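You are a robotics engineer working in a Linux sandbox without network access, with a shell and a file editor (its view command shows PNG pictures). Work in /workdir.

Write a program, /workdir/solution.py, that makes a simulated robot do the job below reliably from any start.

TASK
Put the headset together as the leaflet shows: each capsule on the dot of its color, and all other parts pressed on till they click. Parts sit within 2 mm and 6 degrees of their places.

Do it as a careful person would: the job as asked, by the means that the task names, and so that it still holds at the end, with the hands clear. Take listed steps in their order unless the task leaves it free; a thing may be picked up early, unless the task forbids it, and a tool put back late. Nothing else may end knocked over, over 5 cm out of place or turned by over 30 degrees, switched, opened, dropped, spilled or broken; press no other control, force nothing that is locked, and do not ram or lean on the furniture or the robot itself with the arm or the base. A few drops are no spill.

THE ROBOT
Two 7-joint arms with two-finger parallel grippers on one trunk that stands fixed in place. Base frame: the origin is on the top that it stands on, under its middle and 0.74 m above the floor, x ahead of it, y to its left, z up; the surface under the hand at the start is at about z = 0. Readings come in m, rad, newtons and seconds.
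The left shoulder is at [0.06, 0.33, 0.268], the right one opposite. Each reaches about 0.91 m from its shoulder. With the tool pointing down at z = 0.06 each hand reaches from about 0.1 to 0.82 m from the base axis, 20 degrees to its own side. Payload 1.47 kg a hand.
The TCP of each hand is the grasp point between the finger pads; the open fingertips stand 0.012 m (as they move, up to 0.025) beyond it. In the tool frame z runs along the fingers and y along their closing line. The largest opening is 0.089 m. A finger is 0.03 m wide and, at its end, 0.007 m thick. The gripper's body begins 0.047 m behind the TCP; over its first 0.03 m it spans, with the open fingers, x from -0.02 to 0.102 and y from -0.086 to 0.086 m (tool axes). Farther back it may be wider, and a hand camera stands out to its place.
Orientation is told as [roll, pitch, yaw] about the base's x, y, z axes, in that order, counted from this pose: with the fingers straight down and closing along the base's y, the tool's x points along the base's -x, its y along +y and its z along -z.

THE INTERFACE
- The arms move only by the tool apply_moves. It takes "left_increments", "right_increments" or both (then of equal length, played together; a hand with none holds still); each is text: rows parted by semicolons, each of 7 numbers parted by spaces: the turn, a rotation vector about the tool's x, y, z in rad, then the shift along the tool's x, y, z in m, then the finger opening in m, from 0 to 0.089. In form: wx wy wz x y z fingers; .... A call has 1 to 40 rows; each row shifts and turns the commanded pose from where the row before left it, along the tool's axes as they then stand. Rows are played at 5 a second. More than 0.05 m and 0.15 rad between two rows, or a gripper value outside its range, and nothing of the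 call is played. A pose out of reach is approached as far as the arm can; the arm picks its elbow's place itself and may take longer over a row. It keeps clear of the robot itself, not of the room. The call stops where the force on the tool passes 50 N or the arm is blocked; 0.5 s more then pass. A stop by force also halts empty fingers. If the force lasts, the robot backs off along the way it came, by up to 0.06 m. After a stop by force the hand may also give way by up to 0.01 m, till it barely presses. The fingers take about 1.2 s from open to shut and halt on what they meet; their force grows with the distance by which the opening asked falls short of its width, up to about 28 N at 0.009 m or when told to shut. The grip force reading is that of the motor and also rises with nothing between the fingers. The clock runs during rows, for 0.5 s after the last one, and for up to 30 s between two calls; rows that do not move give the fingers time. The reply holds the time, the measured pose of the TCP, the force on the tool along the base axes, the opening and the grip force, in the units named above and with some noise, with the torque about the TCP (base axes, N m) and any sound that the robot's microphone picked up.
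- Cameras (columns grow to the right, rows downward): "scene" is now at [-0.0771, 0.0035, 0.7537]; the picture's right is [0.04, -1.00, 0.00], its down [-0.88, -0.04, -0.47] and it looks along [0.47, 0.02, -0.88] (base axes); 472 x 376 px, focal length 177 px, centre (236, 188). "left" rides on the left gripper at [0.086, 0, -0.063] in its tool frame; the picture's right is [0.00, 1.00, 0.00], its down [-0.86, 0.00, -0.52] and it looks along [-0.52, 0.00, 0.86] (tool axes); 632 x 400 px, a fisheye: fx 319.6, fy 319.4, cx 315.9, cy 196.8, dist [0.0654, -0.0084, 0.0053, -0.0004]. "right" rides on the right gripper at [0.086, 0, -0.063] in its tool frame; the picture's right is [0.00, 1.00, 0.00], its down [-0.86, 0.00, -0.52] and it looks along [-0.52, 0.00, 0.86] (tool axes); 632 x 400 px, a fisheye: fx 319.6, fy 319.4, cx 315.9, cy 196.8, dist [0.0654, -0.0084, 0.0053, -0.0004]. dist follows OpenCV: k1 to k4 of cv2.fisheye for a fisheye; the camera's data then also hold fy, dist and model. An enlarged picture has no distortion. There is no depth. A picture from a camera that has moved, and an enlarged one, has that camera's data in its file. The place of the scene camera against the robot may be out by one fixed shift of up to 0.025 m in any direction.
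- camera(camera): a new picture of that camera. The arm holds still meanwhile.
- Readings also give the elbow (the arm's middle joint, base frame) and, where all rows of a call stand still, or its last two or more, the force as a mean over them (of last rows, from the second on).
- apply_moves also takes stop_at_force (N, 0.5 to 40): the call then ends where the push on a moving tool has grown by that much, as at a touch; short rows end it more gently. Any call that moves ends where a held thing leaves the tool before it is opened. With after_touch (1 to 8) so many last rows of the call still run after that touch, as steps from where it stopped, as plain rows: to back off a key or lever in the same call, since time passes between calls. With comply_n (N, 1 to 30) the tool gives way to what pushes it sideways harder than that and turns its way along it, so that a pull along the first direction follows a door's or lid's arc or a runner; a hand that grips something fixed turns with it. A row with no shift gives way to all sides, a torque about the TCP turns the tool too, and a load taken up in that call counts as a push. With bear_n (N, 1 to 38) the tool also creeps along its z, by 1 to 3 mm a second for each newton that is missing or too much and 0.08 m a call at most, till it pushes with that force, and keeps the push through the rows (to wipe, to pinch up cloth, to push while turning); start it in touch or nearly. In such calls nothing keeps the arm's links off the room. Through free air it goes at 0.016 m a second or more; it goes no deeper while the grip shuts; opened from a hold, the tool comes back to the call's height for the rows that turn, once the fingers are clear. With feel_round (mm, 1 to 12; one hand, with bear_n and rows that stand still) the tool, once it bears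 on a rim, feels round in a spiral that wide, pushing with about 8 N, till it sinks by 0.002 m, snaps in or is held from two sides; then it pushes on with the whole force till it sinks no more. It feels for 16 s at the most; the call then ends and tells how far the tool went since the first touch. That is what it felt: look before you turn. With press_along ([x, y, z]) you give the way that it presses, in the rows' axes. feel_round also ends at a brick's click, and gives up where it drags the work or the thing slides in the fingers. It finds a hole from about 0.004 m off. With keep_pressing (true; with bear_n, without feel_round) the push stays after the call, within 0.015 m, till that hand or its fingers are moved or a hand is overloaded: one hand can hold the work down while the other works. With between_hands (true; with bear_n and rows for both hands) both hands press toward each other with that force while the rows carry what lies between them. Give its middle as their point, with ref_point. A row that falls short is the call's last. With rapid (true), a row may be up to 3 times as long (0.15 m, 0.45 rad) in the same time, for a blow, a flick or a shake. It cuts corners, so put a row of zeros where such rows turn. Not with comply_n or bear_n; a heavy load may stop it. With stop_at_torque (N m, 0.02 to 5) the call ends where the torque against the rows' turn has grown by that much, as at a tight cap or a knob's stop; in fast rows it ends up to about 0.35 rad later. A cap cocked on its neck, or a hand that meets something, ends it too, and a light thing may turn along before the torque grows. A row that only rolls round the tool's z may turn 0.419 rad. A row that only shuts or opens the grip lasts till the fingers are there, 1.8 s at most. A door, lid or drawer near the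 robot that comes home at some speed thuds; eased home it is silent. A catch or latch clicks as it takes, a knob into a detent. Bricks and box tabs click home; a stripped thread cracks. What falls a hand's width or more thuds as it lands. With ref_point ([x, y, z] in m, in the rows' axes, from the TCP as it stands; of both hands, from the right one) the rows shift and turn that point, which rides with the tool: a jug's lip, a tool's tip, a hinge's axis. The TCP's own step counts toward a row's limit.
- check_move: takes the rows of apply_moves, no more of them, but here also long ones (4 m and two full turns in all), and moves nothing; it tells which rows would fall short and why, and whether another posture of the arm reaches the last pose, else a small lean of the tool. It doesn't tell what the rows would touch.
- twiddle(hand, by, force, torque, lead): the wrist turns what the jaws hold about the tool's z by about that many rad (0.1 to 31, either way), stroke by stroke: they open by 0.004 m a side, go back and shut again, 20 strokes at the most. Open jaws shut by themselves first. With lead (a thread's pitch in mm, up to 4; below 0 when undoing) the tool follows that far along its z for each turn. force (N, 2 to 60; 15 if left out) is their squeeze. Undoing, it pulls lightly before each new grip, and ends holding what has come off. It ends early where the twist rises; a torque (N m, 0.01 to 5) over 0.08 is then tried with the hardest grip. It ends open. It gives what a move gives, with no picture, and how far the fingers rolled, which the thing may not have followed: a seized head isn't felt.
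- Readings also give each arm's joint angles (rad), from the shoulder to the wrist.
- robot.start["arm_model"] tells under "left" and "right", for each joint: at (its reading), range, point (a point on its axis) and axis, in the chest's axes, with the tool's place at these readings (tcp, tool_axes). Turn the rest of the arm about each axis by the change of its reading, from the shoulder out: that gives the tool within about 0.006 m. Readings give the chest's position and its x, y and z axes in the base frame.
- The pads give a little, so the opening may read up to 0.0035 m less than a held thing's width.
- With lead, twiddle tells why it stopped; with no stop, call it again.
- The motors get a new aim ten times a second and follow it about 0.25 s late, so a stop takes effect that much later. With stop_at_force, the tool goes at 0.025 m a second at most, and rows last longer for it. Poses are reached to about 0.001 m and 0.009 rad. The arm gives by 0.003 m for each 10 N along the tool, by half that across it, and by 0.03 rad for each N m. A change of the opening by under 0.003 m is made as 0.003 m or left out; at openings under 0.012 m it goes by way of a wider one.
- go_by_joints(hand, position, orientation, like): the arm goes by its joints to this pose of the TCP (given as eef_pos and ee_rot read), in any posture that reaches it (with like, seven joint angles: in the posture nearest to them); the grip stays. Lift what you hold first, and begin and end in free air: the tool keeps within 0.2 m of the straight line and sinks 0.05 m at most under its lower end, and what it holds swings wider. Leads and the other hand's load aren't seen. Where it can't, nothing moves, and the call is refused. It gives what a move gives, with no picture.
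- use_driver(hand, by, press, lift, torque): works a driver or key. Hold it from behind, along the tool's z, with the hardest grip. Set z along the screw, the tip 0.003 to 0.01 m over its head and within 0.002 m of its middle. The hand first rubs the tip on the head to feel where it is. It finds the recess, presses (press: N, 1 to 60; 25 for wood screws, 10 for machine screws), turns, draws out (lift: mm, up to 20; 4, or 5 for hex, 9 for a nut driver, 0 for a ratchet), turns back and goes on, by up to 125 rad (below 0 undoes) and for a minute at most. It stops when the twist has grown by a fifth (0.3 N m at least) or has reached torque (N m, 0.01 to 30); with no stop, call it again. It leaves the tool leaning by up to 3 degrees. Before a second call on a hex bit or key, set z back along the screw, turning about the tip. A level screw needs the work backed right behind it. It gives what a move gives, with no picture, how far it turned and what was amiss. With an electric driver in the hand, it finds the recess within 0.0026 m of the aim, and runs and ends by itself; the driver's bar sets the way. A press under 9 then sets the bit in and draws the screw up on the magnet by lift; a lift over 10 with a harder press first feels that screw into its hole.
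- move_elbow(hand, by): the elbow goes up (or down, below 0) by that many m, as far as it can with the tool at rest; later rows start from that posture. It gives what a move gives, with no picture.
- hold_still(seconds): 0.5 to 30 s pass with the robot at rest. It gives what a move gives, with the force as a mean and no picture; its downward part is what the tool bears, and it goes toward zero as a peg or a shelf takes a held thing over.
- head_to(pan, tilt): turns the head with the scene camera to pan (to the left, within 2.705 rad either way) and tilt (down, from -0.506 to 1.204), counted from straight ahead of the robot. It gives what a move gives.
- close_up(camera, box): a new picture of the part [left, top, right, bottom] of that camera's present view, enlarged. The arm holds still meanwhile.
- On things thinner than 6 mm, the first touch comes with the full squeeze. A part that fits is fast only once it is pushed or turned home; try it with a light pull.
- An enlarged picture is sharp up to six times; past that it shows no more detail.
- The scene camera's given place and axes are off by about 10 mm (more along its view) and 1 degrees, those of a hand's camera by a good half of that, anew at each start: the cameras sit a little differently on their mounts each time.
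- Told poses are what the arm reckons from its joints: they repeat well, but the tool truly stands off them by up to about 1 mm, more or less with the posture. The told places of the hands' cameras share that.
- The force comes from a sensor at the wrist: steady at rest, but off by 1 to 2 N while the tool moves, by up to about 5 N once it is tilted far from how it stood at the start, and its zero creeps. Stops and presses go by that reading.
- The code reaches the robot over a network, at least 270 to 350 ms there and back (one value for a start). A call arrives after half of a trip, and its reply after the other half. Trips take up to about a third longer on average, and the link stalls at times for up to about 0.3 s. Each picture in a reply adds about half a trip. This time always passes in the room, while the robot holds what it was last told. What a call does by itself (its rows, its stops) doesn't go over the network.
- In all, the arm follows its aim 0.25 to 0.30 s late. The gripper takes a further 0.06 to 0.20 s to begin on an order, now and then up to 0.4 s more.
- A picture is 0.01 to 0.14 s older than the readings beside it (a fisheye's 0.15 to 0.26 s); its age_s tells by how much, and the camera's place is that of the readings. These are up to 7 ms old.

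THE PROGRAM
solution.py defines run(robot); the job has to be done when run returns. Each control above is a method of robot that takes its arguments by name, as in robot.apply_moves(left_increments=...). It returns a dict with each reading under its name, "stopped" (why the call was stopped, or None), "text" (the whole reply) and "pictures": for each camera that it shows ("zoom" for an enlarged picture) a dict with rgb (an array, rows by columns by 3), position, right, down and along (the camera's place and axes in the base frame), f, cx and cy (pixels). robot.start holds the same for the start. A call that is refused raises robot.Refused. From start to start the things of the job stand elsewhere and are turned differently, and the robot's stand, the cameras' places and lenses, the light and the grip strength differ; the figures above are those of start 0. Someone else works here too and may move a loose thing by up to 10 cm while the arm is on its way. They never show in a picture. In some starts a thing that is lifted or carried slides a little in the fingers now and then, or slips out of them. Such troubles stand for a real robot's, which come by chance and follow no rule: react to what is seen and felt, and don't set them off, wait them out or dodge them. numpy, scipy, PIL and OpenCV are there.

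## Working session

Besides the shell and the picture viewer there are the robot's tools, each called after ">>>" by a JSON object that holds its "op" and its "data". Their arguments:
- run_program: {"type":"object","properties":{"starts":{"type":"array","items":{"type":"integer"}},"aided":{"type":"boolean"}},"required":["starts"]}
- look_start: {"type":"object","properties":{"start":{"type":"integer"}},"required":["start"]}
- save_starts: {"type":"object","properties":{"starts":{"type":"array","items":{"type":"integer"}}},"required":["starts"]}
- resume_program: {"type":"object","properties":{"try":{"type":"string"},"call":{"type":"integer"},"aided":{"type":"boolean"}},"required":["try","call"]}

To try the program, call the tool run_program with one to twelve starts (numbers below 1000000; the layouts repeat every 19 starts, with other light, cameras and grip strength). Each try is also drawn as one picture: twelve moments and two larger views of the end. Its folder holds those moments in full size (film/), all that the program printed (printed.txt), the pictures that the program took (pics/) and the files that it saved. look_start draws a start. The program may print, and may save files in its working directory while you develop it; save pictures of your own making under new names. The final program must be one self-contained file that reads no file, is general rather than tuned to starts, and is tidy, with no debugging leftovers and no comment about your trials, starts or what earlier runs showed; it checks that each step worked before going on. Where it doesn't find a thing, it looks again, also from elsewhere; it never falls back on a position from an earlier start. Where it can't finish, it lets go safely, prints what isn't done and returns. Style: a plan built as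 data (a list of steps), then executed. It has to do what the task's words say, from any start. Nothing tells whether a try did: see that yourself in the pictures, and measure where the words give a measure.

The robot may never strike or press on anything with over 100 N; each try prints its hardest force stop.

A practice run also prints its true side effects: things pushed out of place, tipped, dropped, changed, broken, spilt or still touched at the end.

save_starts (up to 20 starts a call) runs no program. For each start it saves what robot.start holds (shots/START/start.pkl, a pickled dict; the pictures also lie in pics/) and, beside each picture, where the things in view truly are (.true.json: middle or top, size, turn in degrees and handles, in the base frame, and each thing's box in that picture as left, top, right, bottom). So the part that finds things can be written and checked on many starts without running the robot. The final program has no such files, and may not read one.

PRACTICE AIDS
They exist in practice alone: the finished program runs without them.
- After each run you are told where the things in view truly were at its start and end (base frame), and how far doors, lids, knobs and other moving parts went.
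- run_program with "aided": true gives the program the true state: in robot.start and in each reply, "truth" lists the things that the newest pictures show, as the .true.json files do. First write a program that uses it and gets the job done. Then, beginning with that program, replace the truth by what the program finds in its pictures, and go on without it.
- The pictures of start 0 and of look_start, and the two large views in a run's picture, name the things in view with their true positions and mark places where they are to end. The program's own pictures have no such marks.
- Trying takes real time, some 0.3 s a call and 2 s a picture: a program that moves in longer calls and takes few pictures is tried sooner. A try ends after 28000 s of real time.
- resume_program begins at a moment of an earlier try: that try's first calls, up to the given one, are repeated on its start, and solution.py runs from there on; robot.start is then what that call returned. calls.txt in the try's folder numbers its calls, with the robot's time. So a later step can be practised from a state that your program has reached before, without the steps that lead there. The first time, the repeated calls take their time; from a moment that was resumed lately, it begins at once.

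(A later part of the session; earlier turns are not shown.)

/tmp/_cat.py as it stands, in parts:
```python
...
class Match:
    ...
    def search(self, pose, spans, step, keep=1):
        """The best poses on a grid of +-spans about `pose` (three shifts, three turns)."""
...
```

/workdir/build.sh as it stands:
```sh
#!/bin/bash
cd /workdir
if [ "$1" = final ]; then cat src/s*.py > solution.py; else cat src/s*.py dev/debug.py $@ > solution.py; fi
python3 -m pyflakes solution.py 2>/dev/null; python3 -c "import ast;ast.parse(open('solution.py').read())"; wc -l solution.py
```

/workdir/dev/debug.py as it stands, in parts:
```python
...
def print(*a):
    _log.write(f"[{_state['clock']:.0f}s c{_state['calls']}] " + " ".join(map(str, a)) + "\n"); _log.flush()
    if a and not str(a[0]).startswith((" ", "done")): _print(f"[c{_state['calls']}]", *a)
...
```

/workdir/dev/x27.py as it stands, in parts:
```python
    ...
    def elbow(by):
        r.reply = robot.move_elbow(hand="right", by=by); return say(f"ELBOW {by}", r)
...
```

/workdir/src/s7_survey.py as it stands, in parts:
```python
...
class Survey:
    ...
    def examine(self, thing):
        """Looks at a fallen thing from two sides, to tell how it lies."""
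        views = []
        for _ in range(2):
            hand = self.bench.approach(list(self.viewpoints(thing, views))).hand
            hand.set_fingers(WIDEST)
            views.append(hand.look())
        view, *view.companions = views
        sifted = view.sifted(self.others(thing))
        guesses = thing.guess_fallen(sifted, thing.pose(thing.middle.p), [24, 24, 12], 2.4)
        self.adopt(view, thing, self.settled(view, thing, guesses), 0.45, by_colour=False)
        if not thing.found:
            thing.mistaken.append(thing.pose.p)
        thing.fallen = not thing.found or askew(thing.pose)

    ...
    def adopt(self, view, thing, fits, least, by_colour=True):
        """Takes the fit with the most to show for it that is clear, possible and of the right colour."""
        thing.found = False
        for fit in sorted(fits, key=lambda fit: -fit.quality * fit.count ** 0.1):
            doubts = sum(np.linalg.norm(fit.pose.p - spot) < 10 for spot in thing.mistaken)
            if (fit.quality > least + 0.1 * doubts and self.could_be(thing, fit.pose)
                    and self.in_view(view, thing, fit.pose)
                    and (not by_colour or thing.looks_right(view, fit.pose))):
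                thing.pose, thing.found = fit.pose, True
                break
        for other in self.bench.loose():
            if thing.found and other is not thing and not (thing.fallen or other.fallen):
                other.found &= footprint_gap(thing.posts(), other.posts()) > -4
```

```bash
cd /workdir; sed -i 's/by_colour/by_looks/g' src/s7_survey.py dev/debug.py; sed -i 's/that is clear, possible and of the right colour\./that is clear and possible, and looks right./' src/s7_survey.py; L(){ grep -v "guess" runs/045_start$1/log.txt | sed 's/\[[0-9]*s c/[c/; s/  */ /g' | awk -F'[c\\]]' -v a=$2 -v b=$3 '$2>=a && $2<=b' | cut -c1-190; }; L 119 342 420 | grep -v "cannot\|no path"; echo; L 108 30 50; echo; L 103 60 76
```

```text
[c343] approach right cost 9.5 [ 240.7 -404. 29.3] y2.62 twist -0.1 reach 195
[c345] picture 42 right [ 240.6 -403.6 73.6] y2.61 open 34.8
[c345] fit foam r12/250 q0.65/98 [ 243.9 -406.8 -0. ] y0.00 moved 4.3
[c347] sink 5 N -> False at -0.3 [ 243.7 -405.9 29. ] clicks 3 F[-0.6 -0.1 0.7]
[c348] fingers 16 -> 16.8 2.1 N
[c349] fingers 16 -> 16.8 1.6 N
[c350] picture 43 right [ 244.8 -406.1 29.3] y2.62 open 16.8
[c350] fit foam r4/250 q0.50/68 [ 244.7 -406.2 -0. ] y2.62 moved 1.0
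[c351] place foam onto the pin
[c358] approach right cost 0.2 [360.7 72.9 42.1] y-2.34 twist -0.1 reach 503
[c359] picture 44 right [339.8 52.3 87.6] y-2.33 open 16.8
[c359] load q0.71/69 shift [3. 0. 0.] tilt 0.01
[c359] setback at foam onto the pin: the foam has slid in the fingers
[c359] put down foam near [340.1 52.3 58.3] y-2.33
[c362] approach right cost 3.5 [340. 12.4 29.3] y-2.33 twist -0.1 reach 442
[c363] sink 4 N -> False at 1.0 [340.3 12.6 29.3] clicks 3 F[-0.5 -0.4 0.9]
[c365] examine foam [340.1 12.3 0. ] y-2.33
[c369] approach right cost -0.8 [369.8 29.5 56.9] y-2.62 t0.26 twist -0.3 reach 541
[c371] picture 45 right [369.5 28.8 102.3] y-2.62 t0.26 open 88.7
[c374] approach right cost -0.5 [331.2 45.5 56.9] y-1.31 t0.26 twist 0.9 reach 510
[c376] picture 46 right [331.2 46.1 101.8] y-1.31 t0.27 open 88.7
[c376] examined foam q0.74/196 [340.1 12.5 0. ] y-2.40
[c376] pick foam [340.1 12.5 0. ] y-2.40
[c379] approach right cost 0.1 [340.1 12.5 29.3] y-1.61 twist 0.6 reach 442
[c381] picture 47 right [340.6 12.3 73.7] y-1.61 open 34.8
[c381] fit foam r12/250 q0.66/98 [339.8 12.1 0. ] y-2.40 moved 0.5
[c383] sink 5 N -> False at 0.8 [339.6 12.9 30.1] clicks 3 F[-0.4 -0.1 0.5]
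[c384] fingers 16 -> 17.3 2.3 N
[c385] fingers 16 -> 17.3 2.1 N
[c386] picture 48 right [339.7 12.8 30. ] y-1.61 open 17.3
[c386] fit foam r4/250 q0.48/69 [339.8 13.2 0. ] y-1.61 moved 1.1
[c387] place foam onto the pin
[c391] approach right cost 0.3 [360.7 72.4 42.8] y-1.56 twist 0.7 reach 503
[c392] picture 49 right [360.6 42.3 88.3] y-1.56 open 17.3
[c392] load q0.49/69 shift [-0. -0. -0.] tilt 0.00
[c392] fit frame r12/250 q0.48/505 [362.7 -24.9 -0. ] y-2.89 moved 11.2
[c392] fit frame r1/16.5 q0.58/211 [362.6 -24.8 -0. ] y-2.89 moved 0.1
[c394] sink 5 N -> False at -0.4 [368.4 80.1 63.4] clicks 3 F[-0.5 -0.6 0.8]
[c395] lined up [-0.2 -0.2 1. ]
[c397] sink 4 N -> False at 0.7 [368.6 80.9 44.3] clicks 3 F[-0.6 -0.2 1.6]
[c398] picture 50 right [368.6 80.9 44.3] y-1.58 open 20.0
[c398] height 9.0 (by hand 1.5)
[c403] approach right cost 0.3 [368.7 80.2 42.8] y-1.58 twist 0.6 reach 514
[c404] picture 51 right [368.5 50.8 87.3] y-1.59 open 16.5
[c404] load q0.24/67 shift [0.9 0.1 0. ] tilt 0.00
[c404] setback at foam onto the pin: the foam has slid in the fingers
[c404] put down foam near [368.6 51.2 57.3] y-1.59
[c407] approach right cost 3.6 [328.5 50.8 30. ] y-1.59 twist 0.6 reach 467
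[c408] sink 4 N -> True at 15.4 [328.2 51.4 44.4] clicks 3 F[-0.4 -0.7 1.6]
[c412] approach right cost 3.6 [328.1 51.2 30. ] y-2.90 twist -0.7 reach 466
[c413] sink 4 N -> True at 15.2 [328. 51.3 44.2] clicks 3 F[-0.6 -0.6 1.9]
[c415] setback at foam onto the pin: the foam did not come down to the table
[c420] picture 52 right [315. 111.5 299.6] y-2.09 t0.20 open 88.5
[c420] lost frame
[c420] found foam q0.69/98 [268.1 38.3 10.4] y0.25 t1.57
[c420] missing: ['frame']

[c31] picture 6 right [ 329.9 -330.5 300.3] y-1.54 t0.19 open 88.8
[c31] kept blue capsule q0.79/308 [ 440.9 -340.8 -0. ] y0.00
[c31] kept grille q0.68/194 [ 379.3 -191.4 0. ] y0.00
[c31] kept foam q0.79/98 [ 470.7 -218.7 -0. ] y0.00
[c31] found grille q0.54/194 [ 322.3 -353.4 -0. ] y0.00
[c31] missing: []
[c31] done: lay out frame
[c31] pick blue capsule [ 440.9 -340.8 -0. ] y0.00
[c34] approach right cost 0.0 [ 440.9 -340.8 35.1] y-2.88 twist 0.3 reach 381
[c36] picture 7 right [ 441.3 -340.7 80.1] y-2.88 open 42.0
[c36] fit blue capsule r12/250 q0.75/306 [ 441.7 -340.8 -0. ] y0.00 moved 0.8
[c38] sink 5 N -> False at -0.8 [ 441.2 -340.6 34.3] clicks 0 F[ 0.2 0.4 -0.1]
[c41] picture 8 right [ 441.2 -340.6 34.4] y-2.88 open 16.1
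[c41] fit blue capsule r4/250 q0.08/132 [ 440.5 -340.7 -0. ] y-2.88 moved 1.1
[c42] setback at blue capsule onto the blue dot: the grip on the blue capsule is not right
[c43] pick blue capsule [ 441.7 -340.8 -0. ] y-2.88
[c46] approach right cost 1.9 [ 441.7 -340.8 35.1] y1.83 twist -1.3 reach 382
[c48] picture 9 right [ 442.4 -339.4 80.6] y1.83 open 42.0
[c48] fit blue capsule r12/250 q0.17/307 [ 452.1 -334.2 -0. ] y-2.88 moved 12.3
[c48] setback at blue capsule onto the blue dot: the blue capsule is not where it was

[c60] sink 4 N -> False at 1.0 [ 234.2 -168.9 29. ] clicks 0 F[-1. -0.3 0.2]
[c62] pick blue capsule [ 235.2 -167.6 0. ] y-2.36
[c65] approach right cost 0.1 [ 235.2 -167.6 35.1] y-2.36 twist 0.0 reach 239
[c67] picture 12 right [ 234.9 -167.2 80.3] y-2.36 open 41.6
[c67] fit blue capsule r12/250 q0.78/306 [ 234.7 -167.8 -0. ] y-2.36 moved 0.5
[c69] sink 5 N -> False at -1.1 [ 234.7 -167.4 34. ] clicks 0 F[-0.1 0. 0. ]
[c70] fingers 16 -> 27.5 28.1 N
[c71] fingers 16 -> 27.5 27.6 N
[c72] picture 13 right [ 234.8 -167.3 34.1] y-2.36 open 27.5
[c72] fit blue capsule r4/250 q0.78/255 [ 234.6 -167.3 -0. ] y-2.36 moved 0.5
[c73] place blue capsule onto the blue dot
[c73] setback at blue capsule onto the blue dot: no hand gets there
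[c73] put down blue capsule near [ 234.2 -167.7 44.8] y-2.36
[c76] approach right cost 2.3 [ 234.4 -167.7 34.1] y-2.36 twist 0.0 reach 237
```

```bash
cd /workdir; ./build.sh; awk 'length>110' src/*.py
```

```text
1997 solution.py
```

>>> {"op": "run_program", "data": {"starts": [126,96,172,164,138,127,136,104,105,113,97,102]}}

```text
start 126: the program ran to its end; ended at 654 s after 347 calls; force stops 0; side effects: none; picture: runs/046_start126/film.png
truly, at the start (base frame, m): headset frame middle [0.444, 0.52, 0.009], turned -20.0 degrees; blue speaker capsule middle [0.225, 0.145, 0.009], turned 177.0 degrees; red speaker capsule middle [0.267, 0.334, 0.009], turned -56.0 degrees; speaker grille middle [0.245, 0.264, 0.008], turned 93.0 degrees; ear cushion middle [0.638, 0.272, 0.008], turned -30.0 degrees; speaker grille middle [0.483, 0.224, 0.008], turned -23.0 degrees; ear cushion middle [0.321, 0.225, 0.008], turned 126.0 degrees; microphone boom middle [0.559, 0.339, 0.012], turned 50.0 degrees; foam windscreen middle [0.134, 0.014, 0.012], turned 127.0 degrees; headset leaflet middle [0.5, -0.071, 0.133], turned -125.0 degrees
truly, at the end (base frame, m): headset frame middle [0.456, 0.523, 0.009], turned -22.0 degrees; blue speaker capsule middle [0.394, 0.479, 0.014], turned -115.0 degrees; red speaker capsule middle [0.486, 0.441, 0.014], turned -48.0 degrees; speaker grille middle [0.393, 0.479, 0.018], turned 131.0 degrees; ear cushion middle [0.486, 0.441, 0.027], turned -7.0 degrees; speaker grille middle [0.486, 0.441, 0.018], turned -1.0 degrees; ear cushion middle [0.393, 0.479, 0.027], turned 164.0 degrees; microphone boom middle [0.362, 0.423, 0.015], turned -22.0 degrees; foam windscreen middle [0.371, 0.379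, 0.025], turned 169.0 degrees; headset leaflet middle [0.5, -0.071, 0.133], turned -125.0 degrees
[c347] end: 654 s, 44 pictures, real 1169 s, cpu 98

start 96: the program ran to its end; ended at 769 s after 419 calls; force stops 0; side effects: none; picture: runs/046_start96/film.png
truly, at the start (base frame, m): headset frame middle [0.277, 0.321, 0.009], turned -36.0 degrees; blue speaker capsule middle [0.139, 0.021, 0.009], turned -130.0 degrees; red speaker capsule middle [0.542, 0.321, 0.009], turned 3.0 degrees; speaker grille middle [0.486, 0.367, 0.008], turned 60.0 degrees; ear cushion middle [0.345, 0.619, 0.008], turned 86.0 degrees; speaker grille middle [0.403, 0.089, 0.008], turned 59.0 degrees; ear cushion middle [0.267, -0.056, 0.008], turned -79.0 degrees; microphone boom middle [0.584, 0.413, 0.012], turned -40.0 degrees; foam windscreen middle [0.038, 0.229, 0.012], turned -171.0 degrees; headset leaflet middle [0.513, -0.059, 0.133], turned -138.0 degrees
truly, at the end (base frame, m): headset frame middle [0.333, 0.259, 0.009], turned -7.0 degrees; blue speaker capsule middle [0.285, 0.201, 0.014], turned -77.0 degrees; red speaker capsule middle [0.384, 0.188, 0.014], turned -63.0 degrees; speaker grille middle [0.384, 0.189, 0.018], turned -7.0 degrees; ear cushion middle [0.384, 0.189, 0.027], turned 24.0 degrees; speaker grille middle [0.285, 0.201, 0.018], turned 83.0 degrees; ear cushion middle [0.285, 0.201, 0.027], turned -67.0 degrees; microphone boom middle [0.269, 0.138, 0.015], turned -7.0 degrees; foam windscreen middle [0.291, 0.098, 0.025], turned -88.0 degrees; headset leaflet middle [0.513, -0.059, 0.133], turned -138.0 degrees
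[c36] setback at lay out frame: the frame has left the fingers
[c419] end: 768 s, 47 pictures, real 1303 s, cpu 130

start 172: the program ran to its end; ended at 1204 s after 617 calls; force stops 0; side effects: none; picture: runs/046_start172/film.png
truly, at the start (base frame, m): headset frame middle [0.277, 0.321, 0.009], turned -36.0 degrees; blue speaker capsule middle [0.139, 0.021, 0.009], turned -130.0 degrees; red speaker capsule middle [0.542, 0.321, 0.009], turned 3.0 degrees; speaker grille middle [0.486, 0.367, 0.008], turned 60.0 degrees; ear cushion middle [0.345, 0.619, 0.008], turned 86.0 degrees; speaker grille middle [0.403, 0.089, 0.008], turned 59.0 degrees; ear cushion middle [0.267, -0.056, 0.008], turned -79.0 degrees; microphone boom middle [0.584, 0.413, 0.012], turned -40.0 degrees; foam windscreen middle [0.038, 0.229, 0.012], turned -171.0 degrees; headset leaflet middle [0.513, -0.059, 0.133], turned -138.0 degrees
truly, at the end (base frame, m): headset frame middle [0.335, 0.269, 0.009], turned -7.0 degrees; blue speaker capsule middle [0.287, 0.211, 0.014], turned 167.0 degrees; red speaker capsule middle [0.386, 0.199, 0.014], turned -33.0 degrees; speaker grille middle [0.386, 0.199, 0.018], turned 29.0 degrees; ear cushion middle [0.386, 0.199, 0.027], turned 50.0 degrees; speaker grille middle [0.287, 0.211, 0.018], turned 2.0 degrees; ear cushion middle [0.287, 0.211, 0.027], turned -57.0 degrees; microphone boom middle [0.271, 0.148, 0.015], turned -7.0 degrees; foam windscreen middle [0.293, 0.108, 0.025], turned 137.0 degrees; headset leaflet middle [0.513, -0.059, 0.133], turned -138.0 degrees
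[c55] setback at blue capsule onto the blue dot: the blue capsule has left the fingers
[c148] setback at grille onto the blue dot: the grille has slid in the fingers
[c227] setback at grille onto the red dot: the grille does not show clearly on the red dot
[c403] setback at foam onto the pin: the left hand does not reach down there
[c449] setback at foam onto the pin: the foam has left the fingers
[c521] setback at foam onto the pin: the foam does not show clearly on the pin
[c537] setback at foam onto the pin: the foam is not on the pin
[c617] end: 1204 s, 75 pictures, real 1880 s, cpu 226

start 164: the program ran to its end; ended at 1059 s after 534 calls; force stops 0; side effects: none; picture: runs/046_start164/film.png
truly, at the start (base frame, m): headset frame middle [0.444, 0.52, 0.009], turned -20.0 degrees; blue speaker capsule middle [0.225, 0.145, 0.009], turned 177.0 degrees; red speaker capsule middle [0.267, 0.334, 0.009], turned -56.0 degrees; speaker grille middle [0.245, 0.264, 0.008], turned 93.0 degrees; ear cushion middle [0.638, 0.272, 0.008], turned -30.0 degrees; speaker grille middle [0.483, 0.224, 0.008], turned -23.0 degrees; ear cushion middle [0.321, 0.225, 0.008], turned 126.0 degrees; microphone boom middle [0.559, 0.339, 0.012], turned 50.0 degrees; foam windscreen middle [0.134, 0.014, 0.012], turned 127.0 degrees; headset leaflet middle [0.5, -0.071, 0.133], turned -125.0 degrees
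truly, at the end (base frame, m): headset frame middle [0.453, 0.528, 0.009], turned -18.0 degrees; blue speaker capsule middle [0.394, 0.48, 0.014], turned -82.0 degrees; red speaker capsule middle [0.489, 0.449, 0.014], turned -44.0 degrees; speaker grille middle [0.394, 0.48, 0.018], turned 134.0 degrees; ear cushion middle [0.489, 0.449, 0.027], turned 66.0 degrees; speaker grille middle [0.489, 0.449, 0.018], turned 9.0 degrees; ear cushion middle [0.394, 0.48, 0.027], turned 164.0 degrees; microphone boom middle [0.367, 0.421, 0.015], turned -18.0 degrees; foam windscreen middle [0.38, 0.378, 0.025], turned -166.0 degrees; headset leaflet middle [0.5, -0.071, 0.133], turned -125.0 degrees
[c283] setback at cushion onto the red dot: the cushion does not show clearly on the red dot
[c288] setback at cushion onto the red dot: the cushion is not on the red dot
[c386] setback at cushion onto the red dot: the cushion does not go onto the red dot
[c415] setback at cushion onto the red dot: the cushion has left the fingers
[c534] end: 1059 s, 77 pictures, real 1770 s, cpu 250

start 138: the program ran to its end; ended at 719 s after 399 calls; force stops 0; side effects: none; picture: runs/046_start138/film.png
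truly, at the start (base frame, m): headset frame middle [0.377, -0.092, 0.009], turned -164.0 degrees; blue speaker capsule middle [0.273, 0.065, 0.009], turned 5.0 degrees; red speaker capsule middle [0.295, 0.163, 0.009], turned -159.0 degrees; speaker grille middle [0.375, 0.145, 0.008], turned 18.0 degrees; ear cushion middle [0.201, -0.154, 0.008], turned -104.0 degrees; speaker grille middle [0.28, -0.256, 0.008], turned -97.0 degrees; ear cushion middle [0.337, -0.341, 0.008], turned -171.0 degrees; microphone boom middle [0.171, 0.188, 0.012], turned 136.0 degrees; foam windscreen middle [0.244, -0.407, 0.012], turned -49.0 degrees; headset leaflet middle [0.644, -0.024, 0.133], turned -94.0 degrees
truly, at the end (base frame, m): headset frame middle [0.384, -0.085, 0.009], turned -164.0 degrees; blue speaker capsule middle [0.405, -0.012, 0.014], turned 7.0 degrees; red speaker capsule middle [0.309, -0.041, 0.014], turned -110.0 degrees; speaker grille middle [0.405, -0.012, 0.018], turned 20.0 degrees; ear cushion middle [0.405, -0.012, 0.027], turned -118.0 degrees; speaker grille middle [0.309, -0.04, 0.018], turned -66.0 degrees; ear cushion middle [0.309, -0.04, 0.027], turned -125.0 degrees; microphone boom middle [0.395, 0.052, 0.015], turned -164.0 degrees; foam windscreen middle [0.36, 0.08, 0.025], turned 30.0 degrees; headset leaflet middle [0.644, -0.024, 0.133], turned -94.0 degrees
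[c101] setback at red capsule onto the red dot: the red capsule is not where it was
[c399] end: 719 s, 48 pictures, real 1274 s, cpu 141

start 127: the program ran to its end; ended at 581 s after 327 calls; force stops 0; side effects: none; picture: runs/046_start127/film.png
truly, at the start (base frame, m): headset frame middle [0.381, -0.042, 0.009], turned -97.0 degrees; blue speaker capsule middle [0.441, -0.341, 0.009], turned 85.0 degrees; red speaker capsule middle [0.208, 0.022, 0.009], turned -32.0 degrees; speaker grille middle [0.38, -0.191, 0.008], turned -116.0 degrees; ear cushion middle [0.408, 0.205, 0.008], turned 57.0 degrees; speaker grille middle [0.323, -0.354, 0.008], turned 126.0 degrees; ear cushion middle [0.183, -0.055, 0.008], turned -95.0 degrees; microphone boom middle [0.146, 0.194, 0.012], turned 76.0 degrees; foam windscreen middle [0.471, -0.218, 0.012], turned -136.0 degrees; headset leaflet middle [0.64, -0.185, 0.133], turned -89.0 degrees
truly, at the end (base frame, m): headset frame middle [0.387, -0.044, 0.009], turned -98.0 degrees; blue speaker capsule middle [0.329, 0.005, 0.014], turned 108.0 degrees; red speaker capsule middle [0.316, -0.094, 0.014], turned -55.0 degrees; speaker grille middle [0.329, 0.005, 0.018], turned -94.0 degrees; ear cushion middle [0.316, -0.094, 0.027], turned 22.0 degrees; speaker grille middle [0.316, -0.094, 0.018], turned 179.0 degrees; ear cushion middle [0.329, 0.005, 0.027], turned -98.0 degrees; microphone boom middle [0.267, 0.022, 0.015], turned -98.0 degrees; foam windscreen middle [0.227, 0.001, 0.025], turned -134.0 degrees
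[c327] end: 581 s, 41 pictures, real 1004 s, cpu 70

start 136: the program ran to its end; ended at 610 s after 338 calls; force stops 0; side effects: none; picture: runs/046_start136/film.png
truly, at the start (base frame, m): headset frame middle [0.394, -0.029, 0.009], turned 177.0 degrees; blue speaker capsule middle [0.243, -0.061, 0.009], turned -1.0 degrees; red speaker capsule middle [0.219, 0.272, 0.009], turned 56.0 degrees; speaker grille middle [0.418, 0.155, 0.008], turned 132.0 degrees; ear cushion middle [0.126, -0.008, 0.008], turned 176.0 degrees; speaker grille middle [0.258, -0.118, 0.008], turned -92.0 degrees; ear cushion middle [0.389, -0.417, 0.008], turned 177.0 degrees; microphone boom middle [0.351, 0.258, 0.012], turned -7.0 degrees; foam windscreen middle [0.306, -0.26, 0.012], turned -50.0 degrees; headset leaflet middle [0.651, 0.045, 0.133], turned -94.0 degrees
truly, at the end (base frame, m): headset frame middle [0.409, -0.038, 0.009], turned 176.0 degrees; blue speaker capsule middle [0.455, 0.023, 0.014], turned -29.0 degrees; red speaker capsule middle [0.355, 0.03, 0.014], turned 7.0 degrees; speaker grille middle [0.455, 0.023, 0.018], turned 113.0 degrees; ear cushion middle [0.455, 0.023, 0.027], turned -172.0 degrees; speaker grille middle [0.355, 0.03, 0.018], turned -67.0 degrees; ear cushion middle [0.355, 0.03, 0.027], turned -111.0 degrees; microphone boom middle [0.468, 0.086, 0.015], turned 176.0 degrees; foam windscreen middle [0.445, 0.125, 0.025], turned -19.0 degrees; headset leaflet middle [0.651, 0.045, 0.133], turned -94.0 degrees
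[c338] end: 610 s, 43 pictures, real 1112 s, cpu 92

start 104: the program ran to its end; ended at 856 s after 475 calls; force stops 0; side effects: none; picture: runs/046_start104/film.png
truly, at the start (base frame, m): headset frame middle [0.305, 0.015, 0.009], turned -89.0 degrees; blue speaker capsule middle [0.342, -0.286, 0.009], turned -2.0 degrees; red speaker capsule middle [0.13, -0.159, 0.009], turned 15.0 degrees; speaker grille middle [0.473, 0.169, 0.008], turned 126.0 degrees; ear cushion middle [0.013, 0.121, 0.008], turned 106.0 degrees; speaker grille middle [0.26, -0.145, 0.008], turned -163.0 degrees; ear cushion middle [0.172, -0.319, 0.008], turned -83.0 degrees; microphone boom middle [0.111, 0.089, 0.012], turned -94.0 degrees; headset leaflet middle [0.536, -0.111, 0.133], turned -87.0 degrees
truly, at the end (base frame, m): headset frame middle [0.311, 0.01, 0.009], turned -90.0 degrees; blue speaker capsule middle [0.247, 0.05, 0.014], turned 14.0 degrees; speaker grille middle [0.247, -0.049, 0.018], turned -10.0 degrees; ear cushion middle [0.247, 0.051, 0.027], turned -89.0 degrees; speaker grille middle [0.247, 0.051, 0.018], turned -133.0 degrees; ear cushion middle [0.247, -0.049, 0.027], turned -21.0 degrees; microphone boom middle [0.183, 0.058, 0.015], turned -89.0 degrees; foam windscreen middle [0.147, 0.032, 0.025], turned 149.0 degrees; headset leaflet middle [0.536, -0.111, 0.133], turned -87.0 degrees
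[c119] setback at red capsule onto the red dot: the grip on the red capsule is not right
[c129] setback at red capsule onto the red dot: the red capsule is not where it was
[c475] end: 856 s, 52 pictures, real 1365 s, cpu 128

start 105: the program ran to its end; ended at 977 s after 497 calls; force stops 0; side effects: none; picture: runs/046_start105/film.png
truly, at the start (base frame, m): headset frame middle [0.236, -0.052, 0.009], turned -166.0 degrees; blue speaker capsule middle [-0.009, -0.25, 0.009], turned -30.0 degrees; red speaker capsule middle [0.31, 0.122, 0.009], turned 125.0 degrees; speaker grille middle [0.212, 0.155, 0.008], turned 62.0 degrees; ear cushion middle [0.353, 0.285, 0.008], turned -152.0 degrees; speaker grille middle [0.41, -0.417, 0.008], turned -101.0 degrees; ear cushion middle [0.343, -0.247, 0.008], turned 43.0 degrees; microphone boom middle [0.03, 0.186, 0.012], turned 63.0 degrees; foam windscreen middle [0.145, -0.229, 0.012], turned 173.0 degrees; headset leaflet middle [0.543, -0.036, 0.133], turned -87.0 degrees
truly, at the end (base frame, m): headset frame middle [0.24, -0.052, 0.009], turned -167.0 degrees; red speaker capsule middle [0.169, -0.004, 0.014], turned 106.0 degrees; speaker grille middle [0.266, 0.019, 0.018], turned 70.0 degrees; ear cushion middle [0.168, -0.003, 0.027], turned 158.0 degrees; speaker grille middle [0.168, -0.003, 0.018], turned 2.0 degrees; ear cushion middle [0.266, 0.019, 0.027], turned 86.0 degrees; microphone boom middle [0.259, 0.084, 0.015], turned -167.0 degrees; foam windscreen middle [0.225, 0.114, 0.025], turned 162.0 degrees; headset leaflet middle [0.543, -0.036, 0.133], turned -87.0 degrees
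[c110] setback at red capsule onto the red dot: the red capsule has left the fingers
[c293] setback at cushion onto the red dot: the cushion has left the fingers
[c367] setback at boom onto the peg: no hand gets there
[c497] end: 977 s, 58 pictures, real 1599 s, cpu 181

start 113: the program ran to its end; ended at 1041 s after 540 calls; force stops 0; side effects: none; picture: runs/046_start113/film.png
truly, at the start (base frame, m): headset frame middle [0.234, -0.341, 0.009], turned -180.0 degrees; blue speaker capsule middle [0.227, -0.187, 0.009], turned 58.0 degrees; red speaker capsule middle [0.196, 0.109, 0.009], turned 177.0 degrees; speaker grille middle [0.379, 0.078, 0.008], turned 104.0 degrees; ear cushion middle [0.525, 0.128, 0.008], turned -10.0 degrees; speaker grille middle [0.275, -0.044, 0.008], turned -6.0 degrees; ear cushion middle [0.377, -0.308, 0.008], turned 58.0 degrees; microphone boom middle [0.073, 0.141, 0.012], turned -74.0 degrees; foam windscreen middle [0.347, -0.477, 0.012], turned -3.0 degrees; headset leaflet middle [0.586, -0.178, 0.133], turned -90.0 degrees
truly, at the end (base frame, m): headset frame middle [0.238, -0.181, 0.009], turned -179.0 degrees; blue speaker capsule middle [0.279, -0.116, 0.014], turned 59.0 degrees; red speaker capsule middle [0.178, -0.119, 0.014], turned 149.0 degrees; speaker grille middle [0.178, -0.118, 0.018], turned 75.0 degrees; ear cushion middle [0.178, -0.118, 0.027], turned -99.0 degrees; speaker grille middle [0.278, -0.116, 0.018], turned -20.0 degrees; ear cushion middle [0.278, -0.116, 0.027], turned 95.0 degrees; microphone boom middle [0.285, -0.052, 0.015], turned -180.0 degrees; foam windscreen middle [0.26, -0.015, 0.025], turned 78.0 degrees; headset leaflet middle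 [0.586, -0.178, 0.133], turned -90.0 degrees
[c205] setback at grille onto the red dot: the grille has left the fingers
[c316] setback at cushion onto the blue dot: the cushion has slid in the fingers
[c489] setback at foam onto the pin: the foam has slid in the fingers
[c540] end: 1041 s, 63 pictures, real 1770 s, cpu 243

start 97: the program ran to its end; ended at 752 s after 418 calls; force stops 0; side effects: none; picture: runs/046_start97/film.png
truly, at the start (base frame, m): headset frame middle [0.343, 0.134, 0.009], turned -94.0 degrees; blue speaker capsule middle [0.227, 0.261, 0.009], turned -129.0 degrees; red speaker capsule middle [0.39, 0.369, 0.009], turned 60.0 degrees; speaker grille middle [0.364, 0.273, 0.008], turned -49.0 degrees; ear cushion middle [0.107, 0.09, 0.008], turned 147.0 degrees; speaker grille middle [0.377, -0.107, 0.008], turned 132.0 degrees; ear cushion middle [0.298, -0.293, 0.008], turned 145.0 degrees; microphone boom middle [0.239, 0.339, 0.012], turned -96.0 degrees; foam windscreen middle [0.159, 0.002, 0.012], turned -153.0 degrees; headset leaflet middle [0.59, 0.072, 0.133], turned -86.0 degrees
truly, at the end (base frame, m): headset frame middle [0.348, 0.133, 0.009], turned -94.0 degrees; blue speaker capsule middle [0.287, 0.179, 0.014], turned -134.0 degrees; red speaker capsule middle [0.28, 0.08, 0.014], turned 11.0 degrees; speaker grille middle [0.288, 0.179, 0.018], turned -67.0 degrees; ear cushion middle [0.288, 0.179, 0.027], turned 112.0 degrees; speaker grille middle [0.28, 0.08, 0.018], turned 158.0 degrees; ear cushion middle [0.28, 0.08, 0.027], turned -158.0 degrees; microphone boom middle [0.225, 0.191, 0.015], turned -93.0 degrees; foam windscreen middle [0.186, 0.168, 0.025], turned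 -135.0 degrees; headset leaflet middle [0.59, 0.072, 0.133], turned -86.0 degrees
[c283] setback at boom onto the peg: the boom is not where it was
[c418] end: 752 s, 47 pictures, real 1273 s, cpu 152

start 102: the program ran to its end; ended at 658 s after 359 calls; force stops 0; side effects: none; picture: runs/046_start102/film.png
truly, at the start (base frame, m): headset frame middle [0.372, -0.001, 0.009], turned -166.0 degrees; blue speaker capsule middle [0.182, 0.049, 0.009], turned -129.0 degrees; red speaker capsule middle [0.366, 0.23, 0.009], turned 49.0 degrees; speaker grille middle [0.209, -0.02, 0.008], turned -176.0 degrees; ear cushion middle [0.146, 0.13, 0.008], turned 35.0 degrees; speaker grille middle [0.427, -0.317, 0.008], turned -2.0 degrees; ear cushion middle [0.317, -0.223, 0.008], turned -80.0 degrees; microphone boom middle [0.267, 0.337, 0.012], turned -36.0 degrees; foam windscreen middle [0.388, -0.17, 0.012], turned 106.0 degrees; headset leaflet middle [0.664, -0.013, 0.133], turned -90.0 degrees
truly, at the end (base frame, m): headset frame middle [0.38, -0.004, 0.009], turned -167.0 degrees; blue speaker capsule middle [0.405, 0.068, 0.014], turned -115.0 degrees; red speaker capsule middle [0.308, 0.045, 0.014], turned 18.0 degrees; speaker grille middle [0.405, 0.068, 0.018], turned -148.0 degrees; ear cushion middle [0.405, 0.068, 0.027], turned 64.0 degrees; speaker grille middle [0.308, 0.045, 0.018], turned 71.0 degrees; ear cushion middle [0.308, 0.045, 0.027], turned -50.0 degrees; microphone boom middle [0.398, 0.133, 0.015], turned -167.0 degrees; foam windscreen middle [0.364, 0.162, 0.025], turned 132.0 degrees
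[c359] end: 658 s, 44 pictures, real 1143 s, cpu 110
```

```bash
cd /workdir; grep -h "NOT THERE\|blocked" runs/046_start*/log.txt | cut -c1-300; grep -c "  elbow" runs/046_*/log.txt | tr '\n' ' ' | sed 's/runs.046_//g; s/.log.txt//g'; echo; python3 - <<'E'
import json,glob,re,numpy as np
for f in sorted(glob.glob('runs/046_*/elbow.txt')):
    rows=[json.loads(l) for l in open(f)]
    W=eval(re.search(r'walls (.*)',open(f[:-9]+'log.txt').read())[1])
    s=f[9:-10]
    for side in('left','right'):
        R=[r for r in rows if r[0]==side]
        dev=np.array([np.hypot(*(np.array(r[4])-r[5][0])[:2]) for r in R]); j3=np.array([r[6][2] for r in R])
        g=min(d-r[4][0]*np.cos(np.radians(a))-r[4][1]*np.sin(np.radians(a)) for r in R for a,d in W)
        s+=f' | {side[0]} dev {np.percentile(dev,[50,90,100]).round()} minz {min(r[4][2] for r in R):.0f} j3 {abs(j3).max():.1f} wall {g:.0f}'
    print(s)
E
L(){ grep -v "guess" runs/046_start$1/log.txt | sed 's/\[[0-9]*s c/[c/; s/  */ /g' | awk -F'[c\\]]' -v a=$2 -v b=$3 '$2>=a && $2<=b' | cut -c1-190; }; L 172 392 404; echo; L 172 440 450; echo; L 172 505 560 | grep -v "cannot\|no path"
```

```text
[140s c53]    NOT THERE right [ -12.4 -247.5   41.9] y-0.78 t0.52 for [ -12.5 -247.3   76.2] y-0.78 t0.52 F[-0.6 -0.1 -0.3] j[ 2.3 -0.4  0.   3.  -0.   1.  -0. ] ["right hand out of reach, approached as far as the arm can: row 1 (row 1: the arm would meet the robot's body; short by 0.011 m and 0.0 r
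[803s c404]    NOT THERE left [ 34.6 225.9  61.4] y0.79 t0.52 for [ 34.8 225.8  90. ] y0.79 t0.52 F[ 0.9 -0.7  0.6] j[ 1.8 -0.6  0.3  3.1  0.   1.1 -0.3] ["left hand out of reach, approached as far as the arm can: row 1 (row 1: the arm would meet the robot's body; short by 0.009 m and 0.0 rad)"]
start102:10 start104:29 start105:27 start113:28 start126:7 start127:5 start136:5 start138:16 start164:13 start172:29 start96:19 start97:23 
start102 | l dev [ 18.  47. 216.] minz 408 j3 1.3 wall 177 | r dev [ 29.  51. 104.] minz 473 j3 0.9 wall 543
start104 | l dev [ 39.  61. 154.] minz 475 j3 0.7 wall 149 | r dev [ 49.  98. 240.] minz 338 j3 1.4 wall 468
start105 | l dev [ 40.  71. 158.] minz 457 j3 0.8 wall 199 | r dev [ 27.  67. 235.] minz 413 j3 0.9 wall 530
start113 | l dev [19. 40. 50.] minz 511 j3 0.6 wall 230 | r dev [ 32.  77. 230.] minz 442 j3 0.8 wall 612
start126 | l dev [ 28.  55. 149.] minz 472 j3 0.8 wall 593 | r dev [ 8. 12. 12.] minz 549 j3 0.2 wall 276
start127 | l dev [ 32.  60. 116.] minz 521 j3 0.6 wall 245 | r dev [ 23.  43. 113.] minz 480 j3 0.6 wall 638
start136 | l dev [ 35.  58. 146.] minz 483 j3 0.9 wall 392 | r dev [ 23.  49. 137.] minz 468 j3 0.9 wall 576
start138 | l dev [22. 41. 58.] minz 521 j3 0.5 wall 238 | r dev [ 37.  70. 212.] minz 407 j3 1.3 wall 550
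start164 | l dev [ 21.  57. 246.] minz 434 j3 0.9 wall 585 | r dev [45. 52. 52.] minz 484 j3 0.2 wall 310
start172 | l dev [ 35.  78. 209.] minz 457 j3 0.9 wall 603 | r dev [ 29.  49. 124.] minz 465 j3 0.8 wall 268
start96 | l dev [ 30.  68. 204.] minz 459 j3 0.8 wall 661 | r dev [29. 45. 85.] minz 484 j3 0.5 wall 278
start97 | l dev [ 50.  99. 242.] minz 326 j3 1.4 wall 167 | r dev [ 46.  62. 164.] minz 503 j3 0.8 wall 566
[c392] elbow left [-154.1 370.1 470.9] [ 0.2 -1. 0.2 2.4 0.1 1.7 -0.2] 
[c394] elbow left [-135.1 439. 465. ] [ 0.6 -1. 0.2 2.4 0.2 1.7 -0.3] 
[c396] elbow left [-52.1 515.9 472. ] [ 1.1 -1. 0.2 2.4 0.1 1.7 -0.2] 
[c398] elbow left [ 98. 516.1 497. ] [ 1.8 -0.9 0.2 2.4 -0.1 2.1 -0.5] 
[c399] approach left cost 3.8 [ 35. 224.3 30.1] y0.79 t0.52 twist -0.6 reach 234
[c401] picture 48 left [ 34.7 224.1 74.6] y0.79 t0.52 open 35.2
[c401] fit foam r12/250 q0.70/98 [ 38.5 229.5 -0. ] y-0.00 moved 1.3
[c403] setback at foam onto the pin: the left hand does not reach down there
[c404] NOT THERE left [ 34.6 225.9 61.4] y0.79 t0.52 for [ 34.8 225.8 90. ] y0.79 t0.52 F[ 0.9 -0.7 0.6] j[ 1.8 -0.6 0.3 3.1 0. 1.1 -0.3] ["left hand out of reach, approached as far as the a

[c440] approach right cost 0.1 [158.5 109.5 29.3] y-1.83 twist -0.0 reach 450
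[c442] picture 51 right [158.4 108.9 74. ] y-1.83 open 34.7
[c442] fit foam r12/250 q0.73/98 [158.4 108.5 -0. ] y2.09 moved 1.0
[c444] sink 5 N -> False at 0.8 [158.2 108.7 30.1] clicks 4 F[ 0.4 -0.4 0.2]
[c447] picture 52 right [158.3 108.5 29.8] y-1.84 open 15.2
[c447] fit foam r4/250 q0.58/68 [158.3 109. -0. ] y-1.83 moved 0.5
[c448] ! 6 (right hand): the held thing left the tool | heard None
[c449] picture 53 right [157.6 108.6 74.7] y-1.84 open 16.3
[c449] fit foam r2/250 q0.12/71 [157.2 109.7 44.9] y-1.83 moved 0.8
[c449] setback at foam onto the pin: the foam has left the fingers

[c506] approach right cost 0.2 [291.4 107.9 42.8] y-1.95 twist 0.1 reach 496
[c507] picture 60 right [280.5 80. 88.2] y-1.95 open 15.6
[c507] load q0.51/68 shift [-0. -0. -0.] tilt 0.00
[c507] fit frame r12/250 q0.71/301 [335.6 203.8 -0. ] y-0.13 moved 0.1
[c507] fit frame r1/16.5 q0.67/201 [335.6 203.8 -0. ] y-0.13 moved 0.1
[c509] sink 5 N -> False at -0.1 [290.9 107.9 63.7] clicks 4 F[0.3 0.1 0.3]
[c510] lined up [-0.4 0.2 0. ]
[c512] sink 4 N -> False at -0.7 [291.6 108.2 42.9] clicks 4 F[ 0.3 -0.2 0.2]
[c513] picture 61 right [291.6 108.2 42.9] y-1.96 open 19.1
[c513] height 2.0 (by hand 0.1)
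[c515] press foam onto the pin
[c519] approach right cost 0.0 [291.2 107.8 65.2] y-1.96 twist 0.1 reach 495
[c521] picture 62 right [279.9 80.9 110.9] y-1.96 open 0.0
[c521] fit foam r4/32 q0.24/98 [296. 110.5 13.8] y-0.13 moved 5.5
[c521] fit frame r12/250 q0.78/205 [335.8 203.8 -0. ] y-0.13 moved 0.1
[c521] fit foam r4/32 q0.24/98 [296. 110.5 13.8] y-0.13 moved 5.4
[c521] setback at foam onto the pin: the foam does not show clearly on the pin
[c521] press foam onto the pin
[c531] elbow left [-111. 302.2 510. ] [-0.1 -0.8 0.1 2.4 0.1 1.5 -0. ] 
[c533] elbow left [-109.9 361.8 509.9] [ 0.2 -0.8 0.1 2.4 0.1 1.5 -0. ] 
[c535] approach left cost 0.0 [291.2 107.9 65.2] y2.49 twist 0.1 reach 321
[c537] picture 63 left [267.9 126.1 109.7] y2.49 open 0.0
[c537] fit frame r12/250 q0.55/409 [335.9 204.3 -0. ] y-0.13 moved 0.5
[c537] fit foam r4/32 q0.26/98 [297.6 109.5 13.8] y-0.13 moved 6.3
[c537] setback at foam onto the pin: the foam is not on the pin
[c542] picture 64 left [358.5 79.7 300.4] y2.45 t0.21 open 88.3
[c542] fit frame r1/90 q0.84/150 [336. 203.5 -0. ] y-0.12 moved 0.5
[c542] kept frame q0.66/667 [335.8 203.7 -0. ] y-0.12
[c542] found foam q0.54/133 [271.4 69.7 10.4] y-1.79 t1.57
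[c542] missing: []
[c542] examine foam [271.4 69.7 10.4] y-1.79 t1.57
[c545] approach left cost -0.9 [277.7 25.1 55.6] y1.83 t0.26 twist -0.4 reach 440
[c547] picture 65 left [277.4 24.9 100.4] y1.83 t0.26 open 88.3
[c550] approach left cost -0.2 [303.2 58.3 55.6] y3.14 t0.26 twist 0.8 reach 414
[c552] picture 66 left [303.5 58.3 100.2] y3.14 t0.26 open 88.3
[c552] examined foam q0.70/231 [267.1 47. 10.4] y1.39 t1.57
[c552] pick foam [267.1 47. 10.4] y1.39 t1.57
[c557] elbow left [-17. 430.3 538.2] [ 0.8 -0.6 -0.4 2.9 1.1 0.9 -2.1] 
[c558] approach left cost 3.2 [270.8 67. 29. ] y1.39 t1.00 twist -0.9 reach 255
[c560] picture 67 left [271.1 67.4 74.1] y1.39 t1.00 open 34.5
[c560] free fit foam r4 q0.91/98 [265.9 47.3 6. ] y1.34 t1.55 low -4.2 moved 4.3
```

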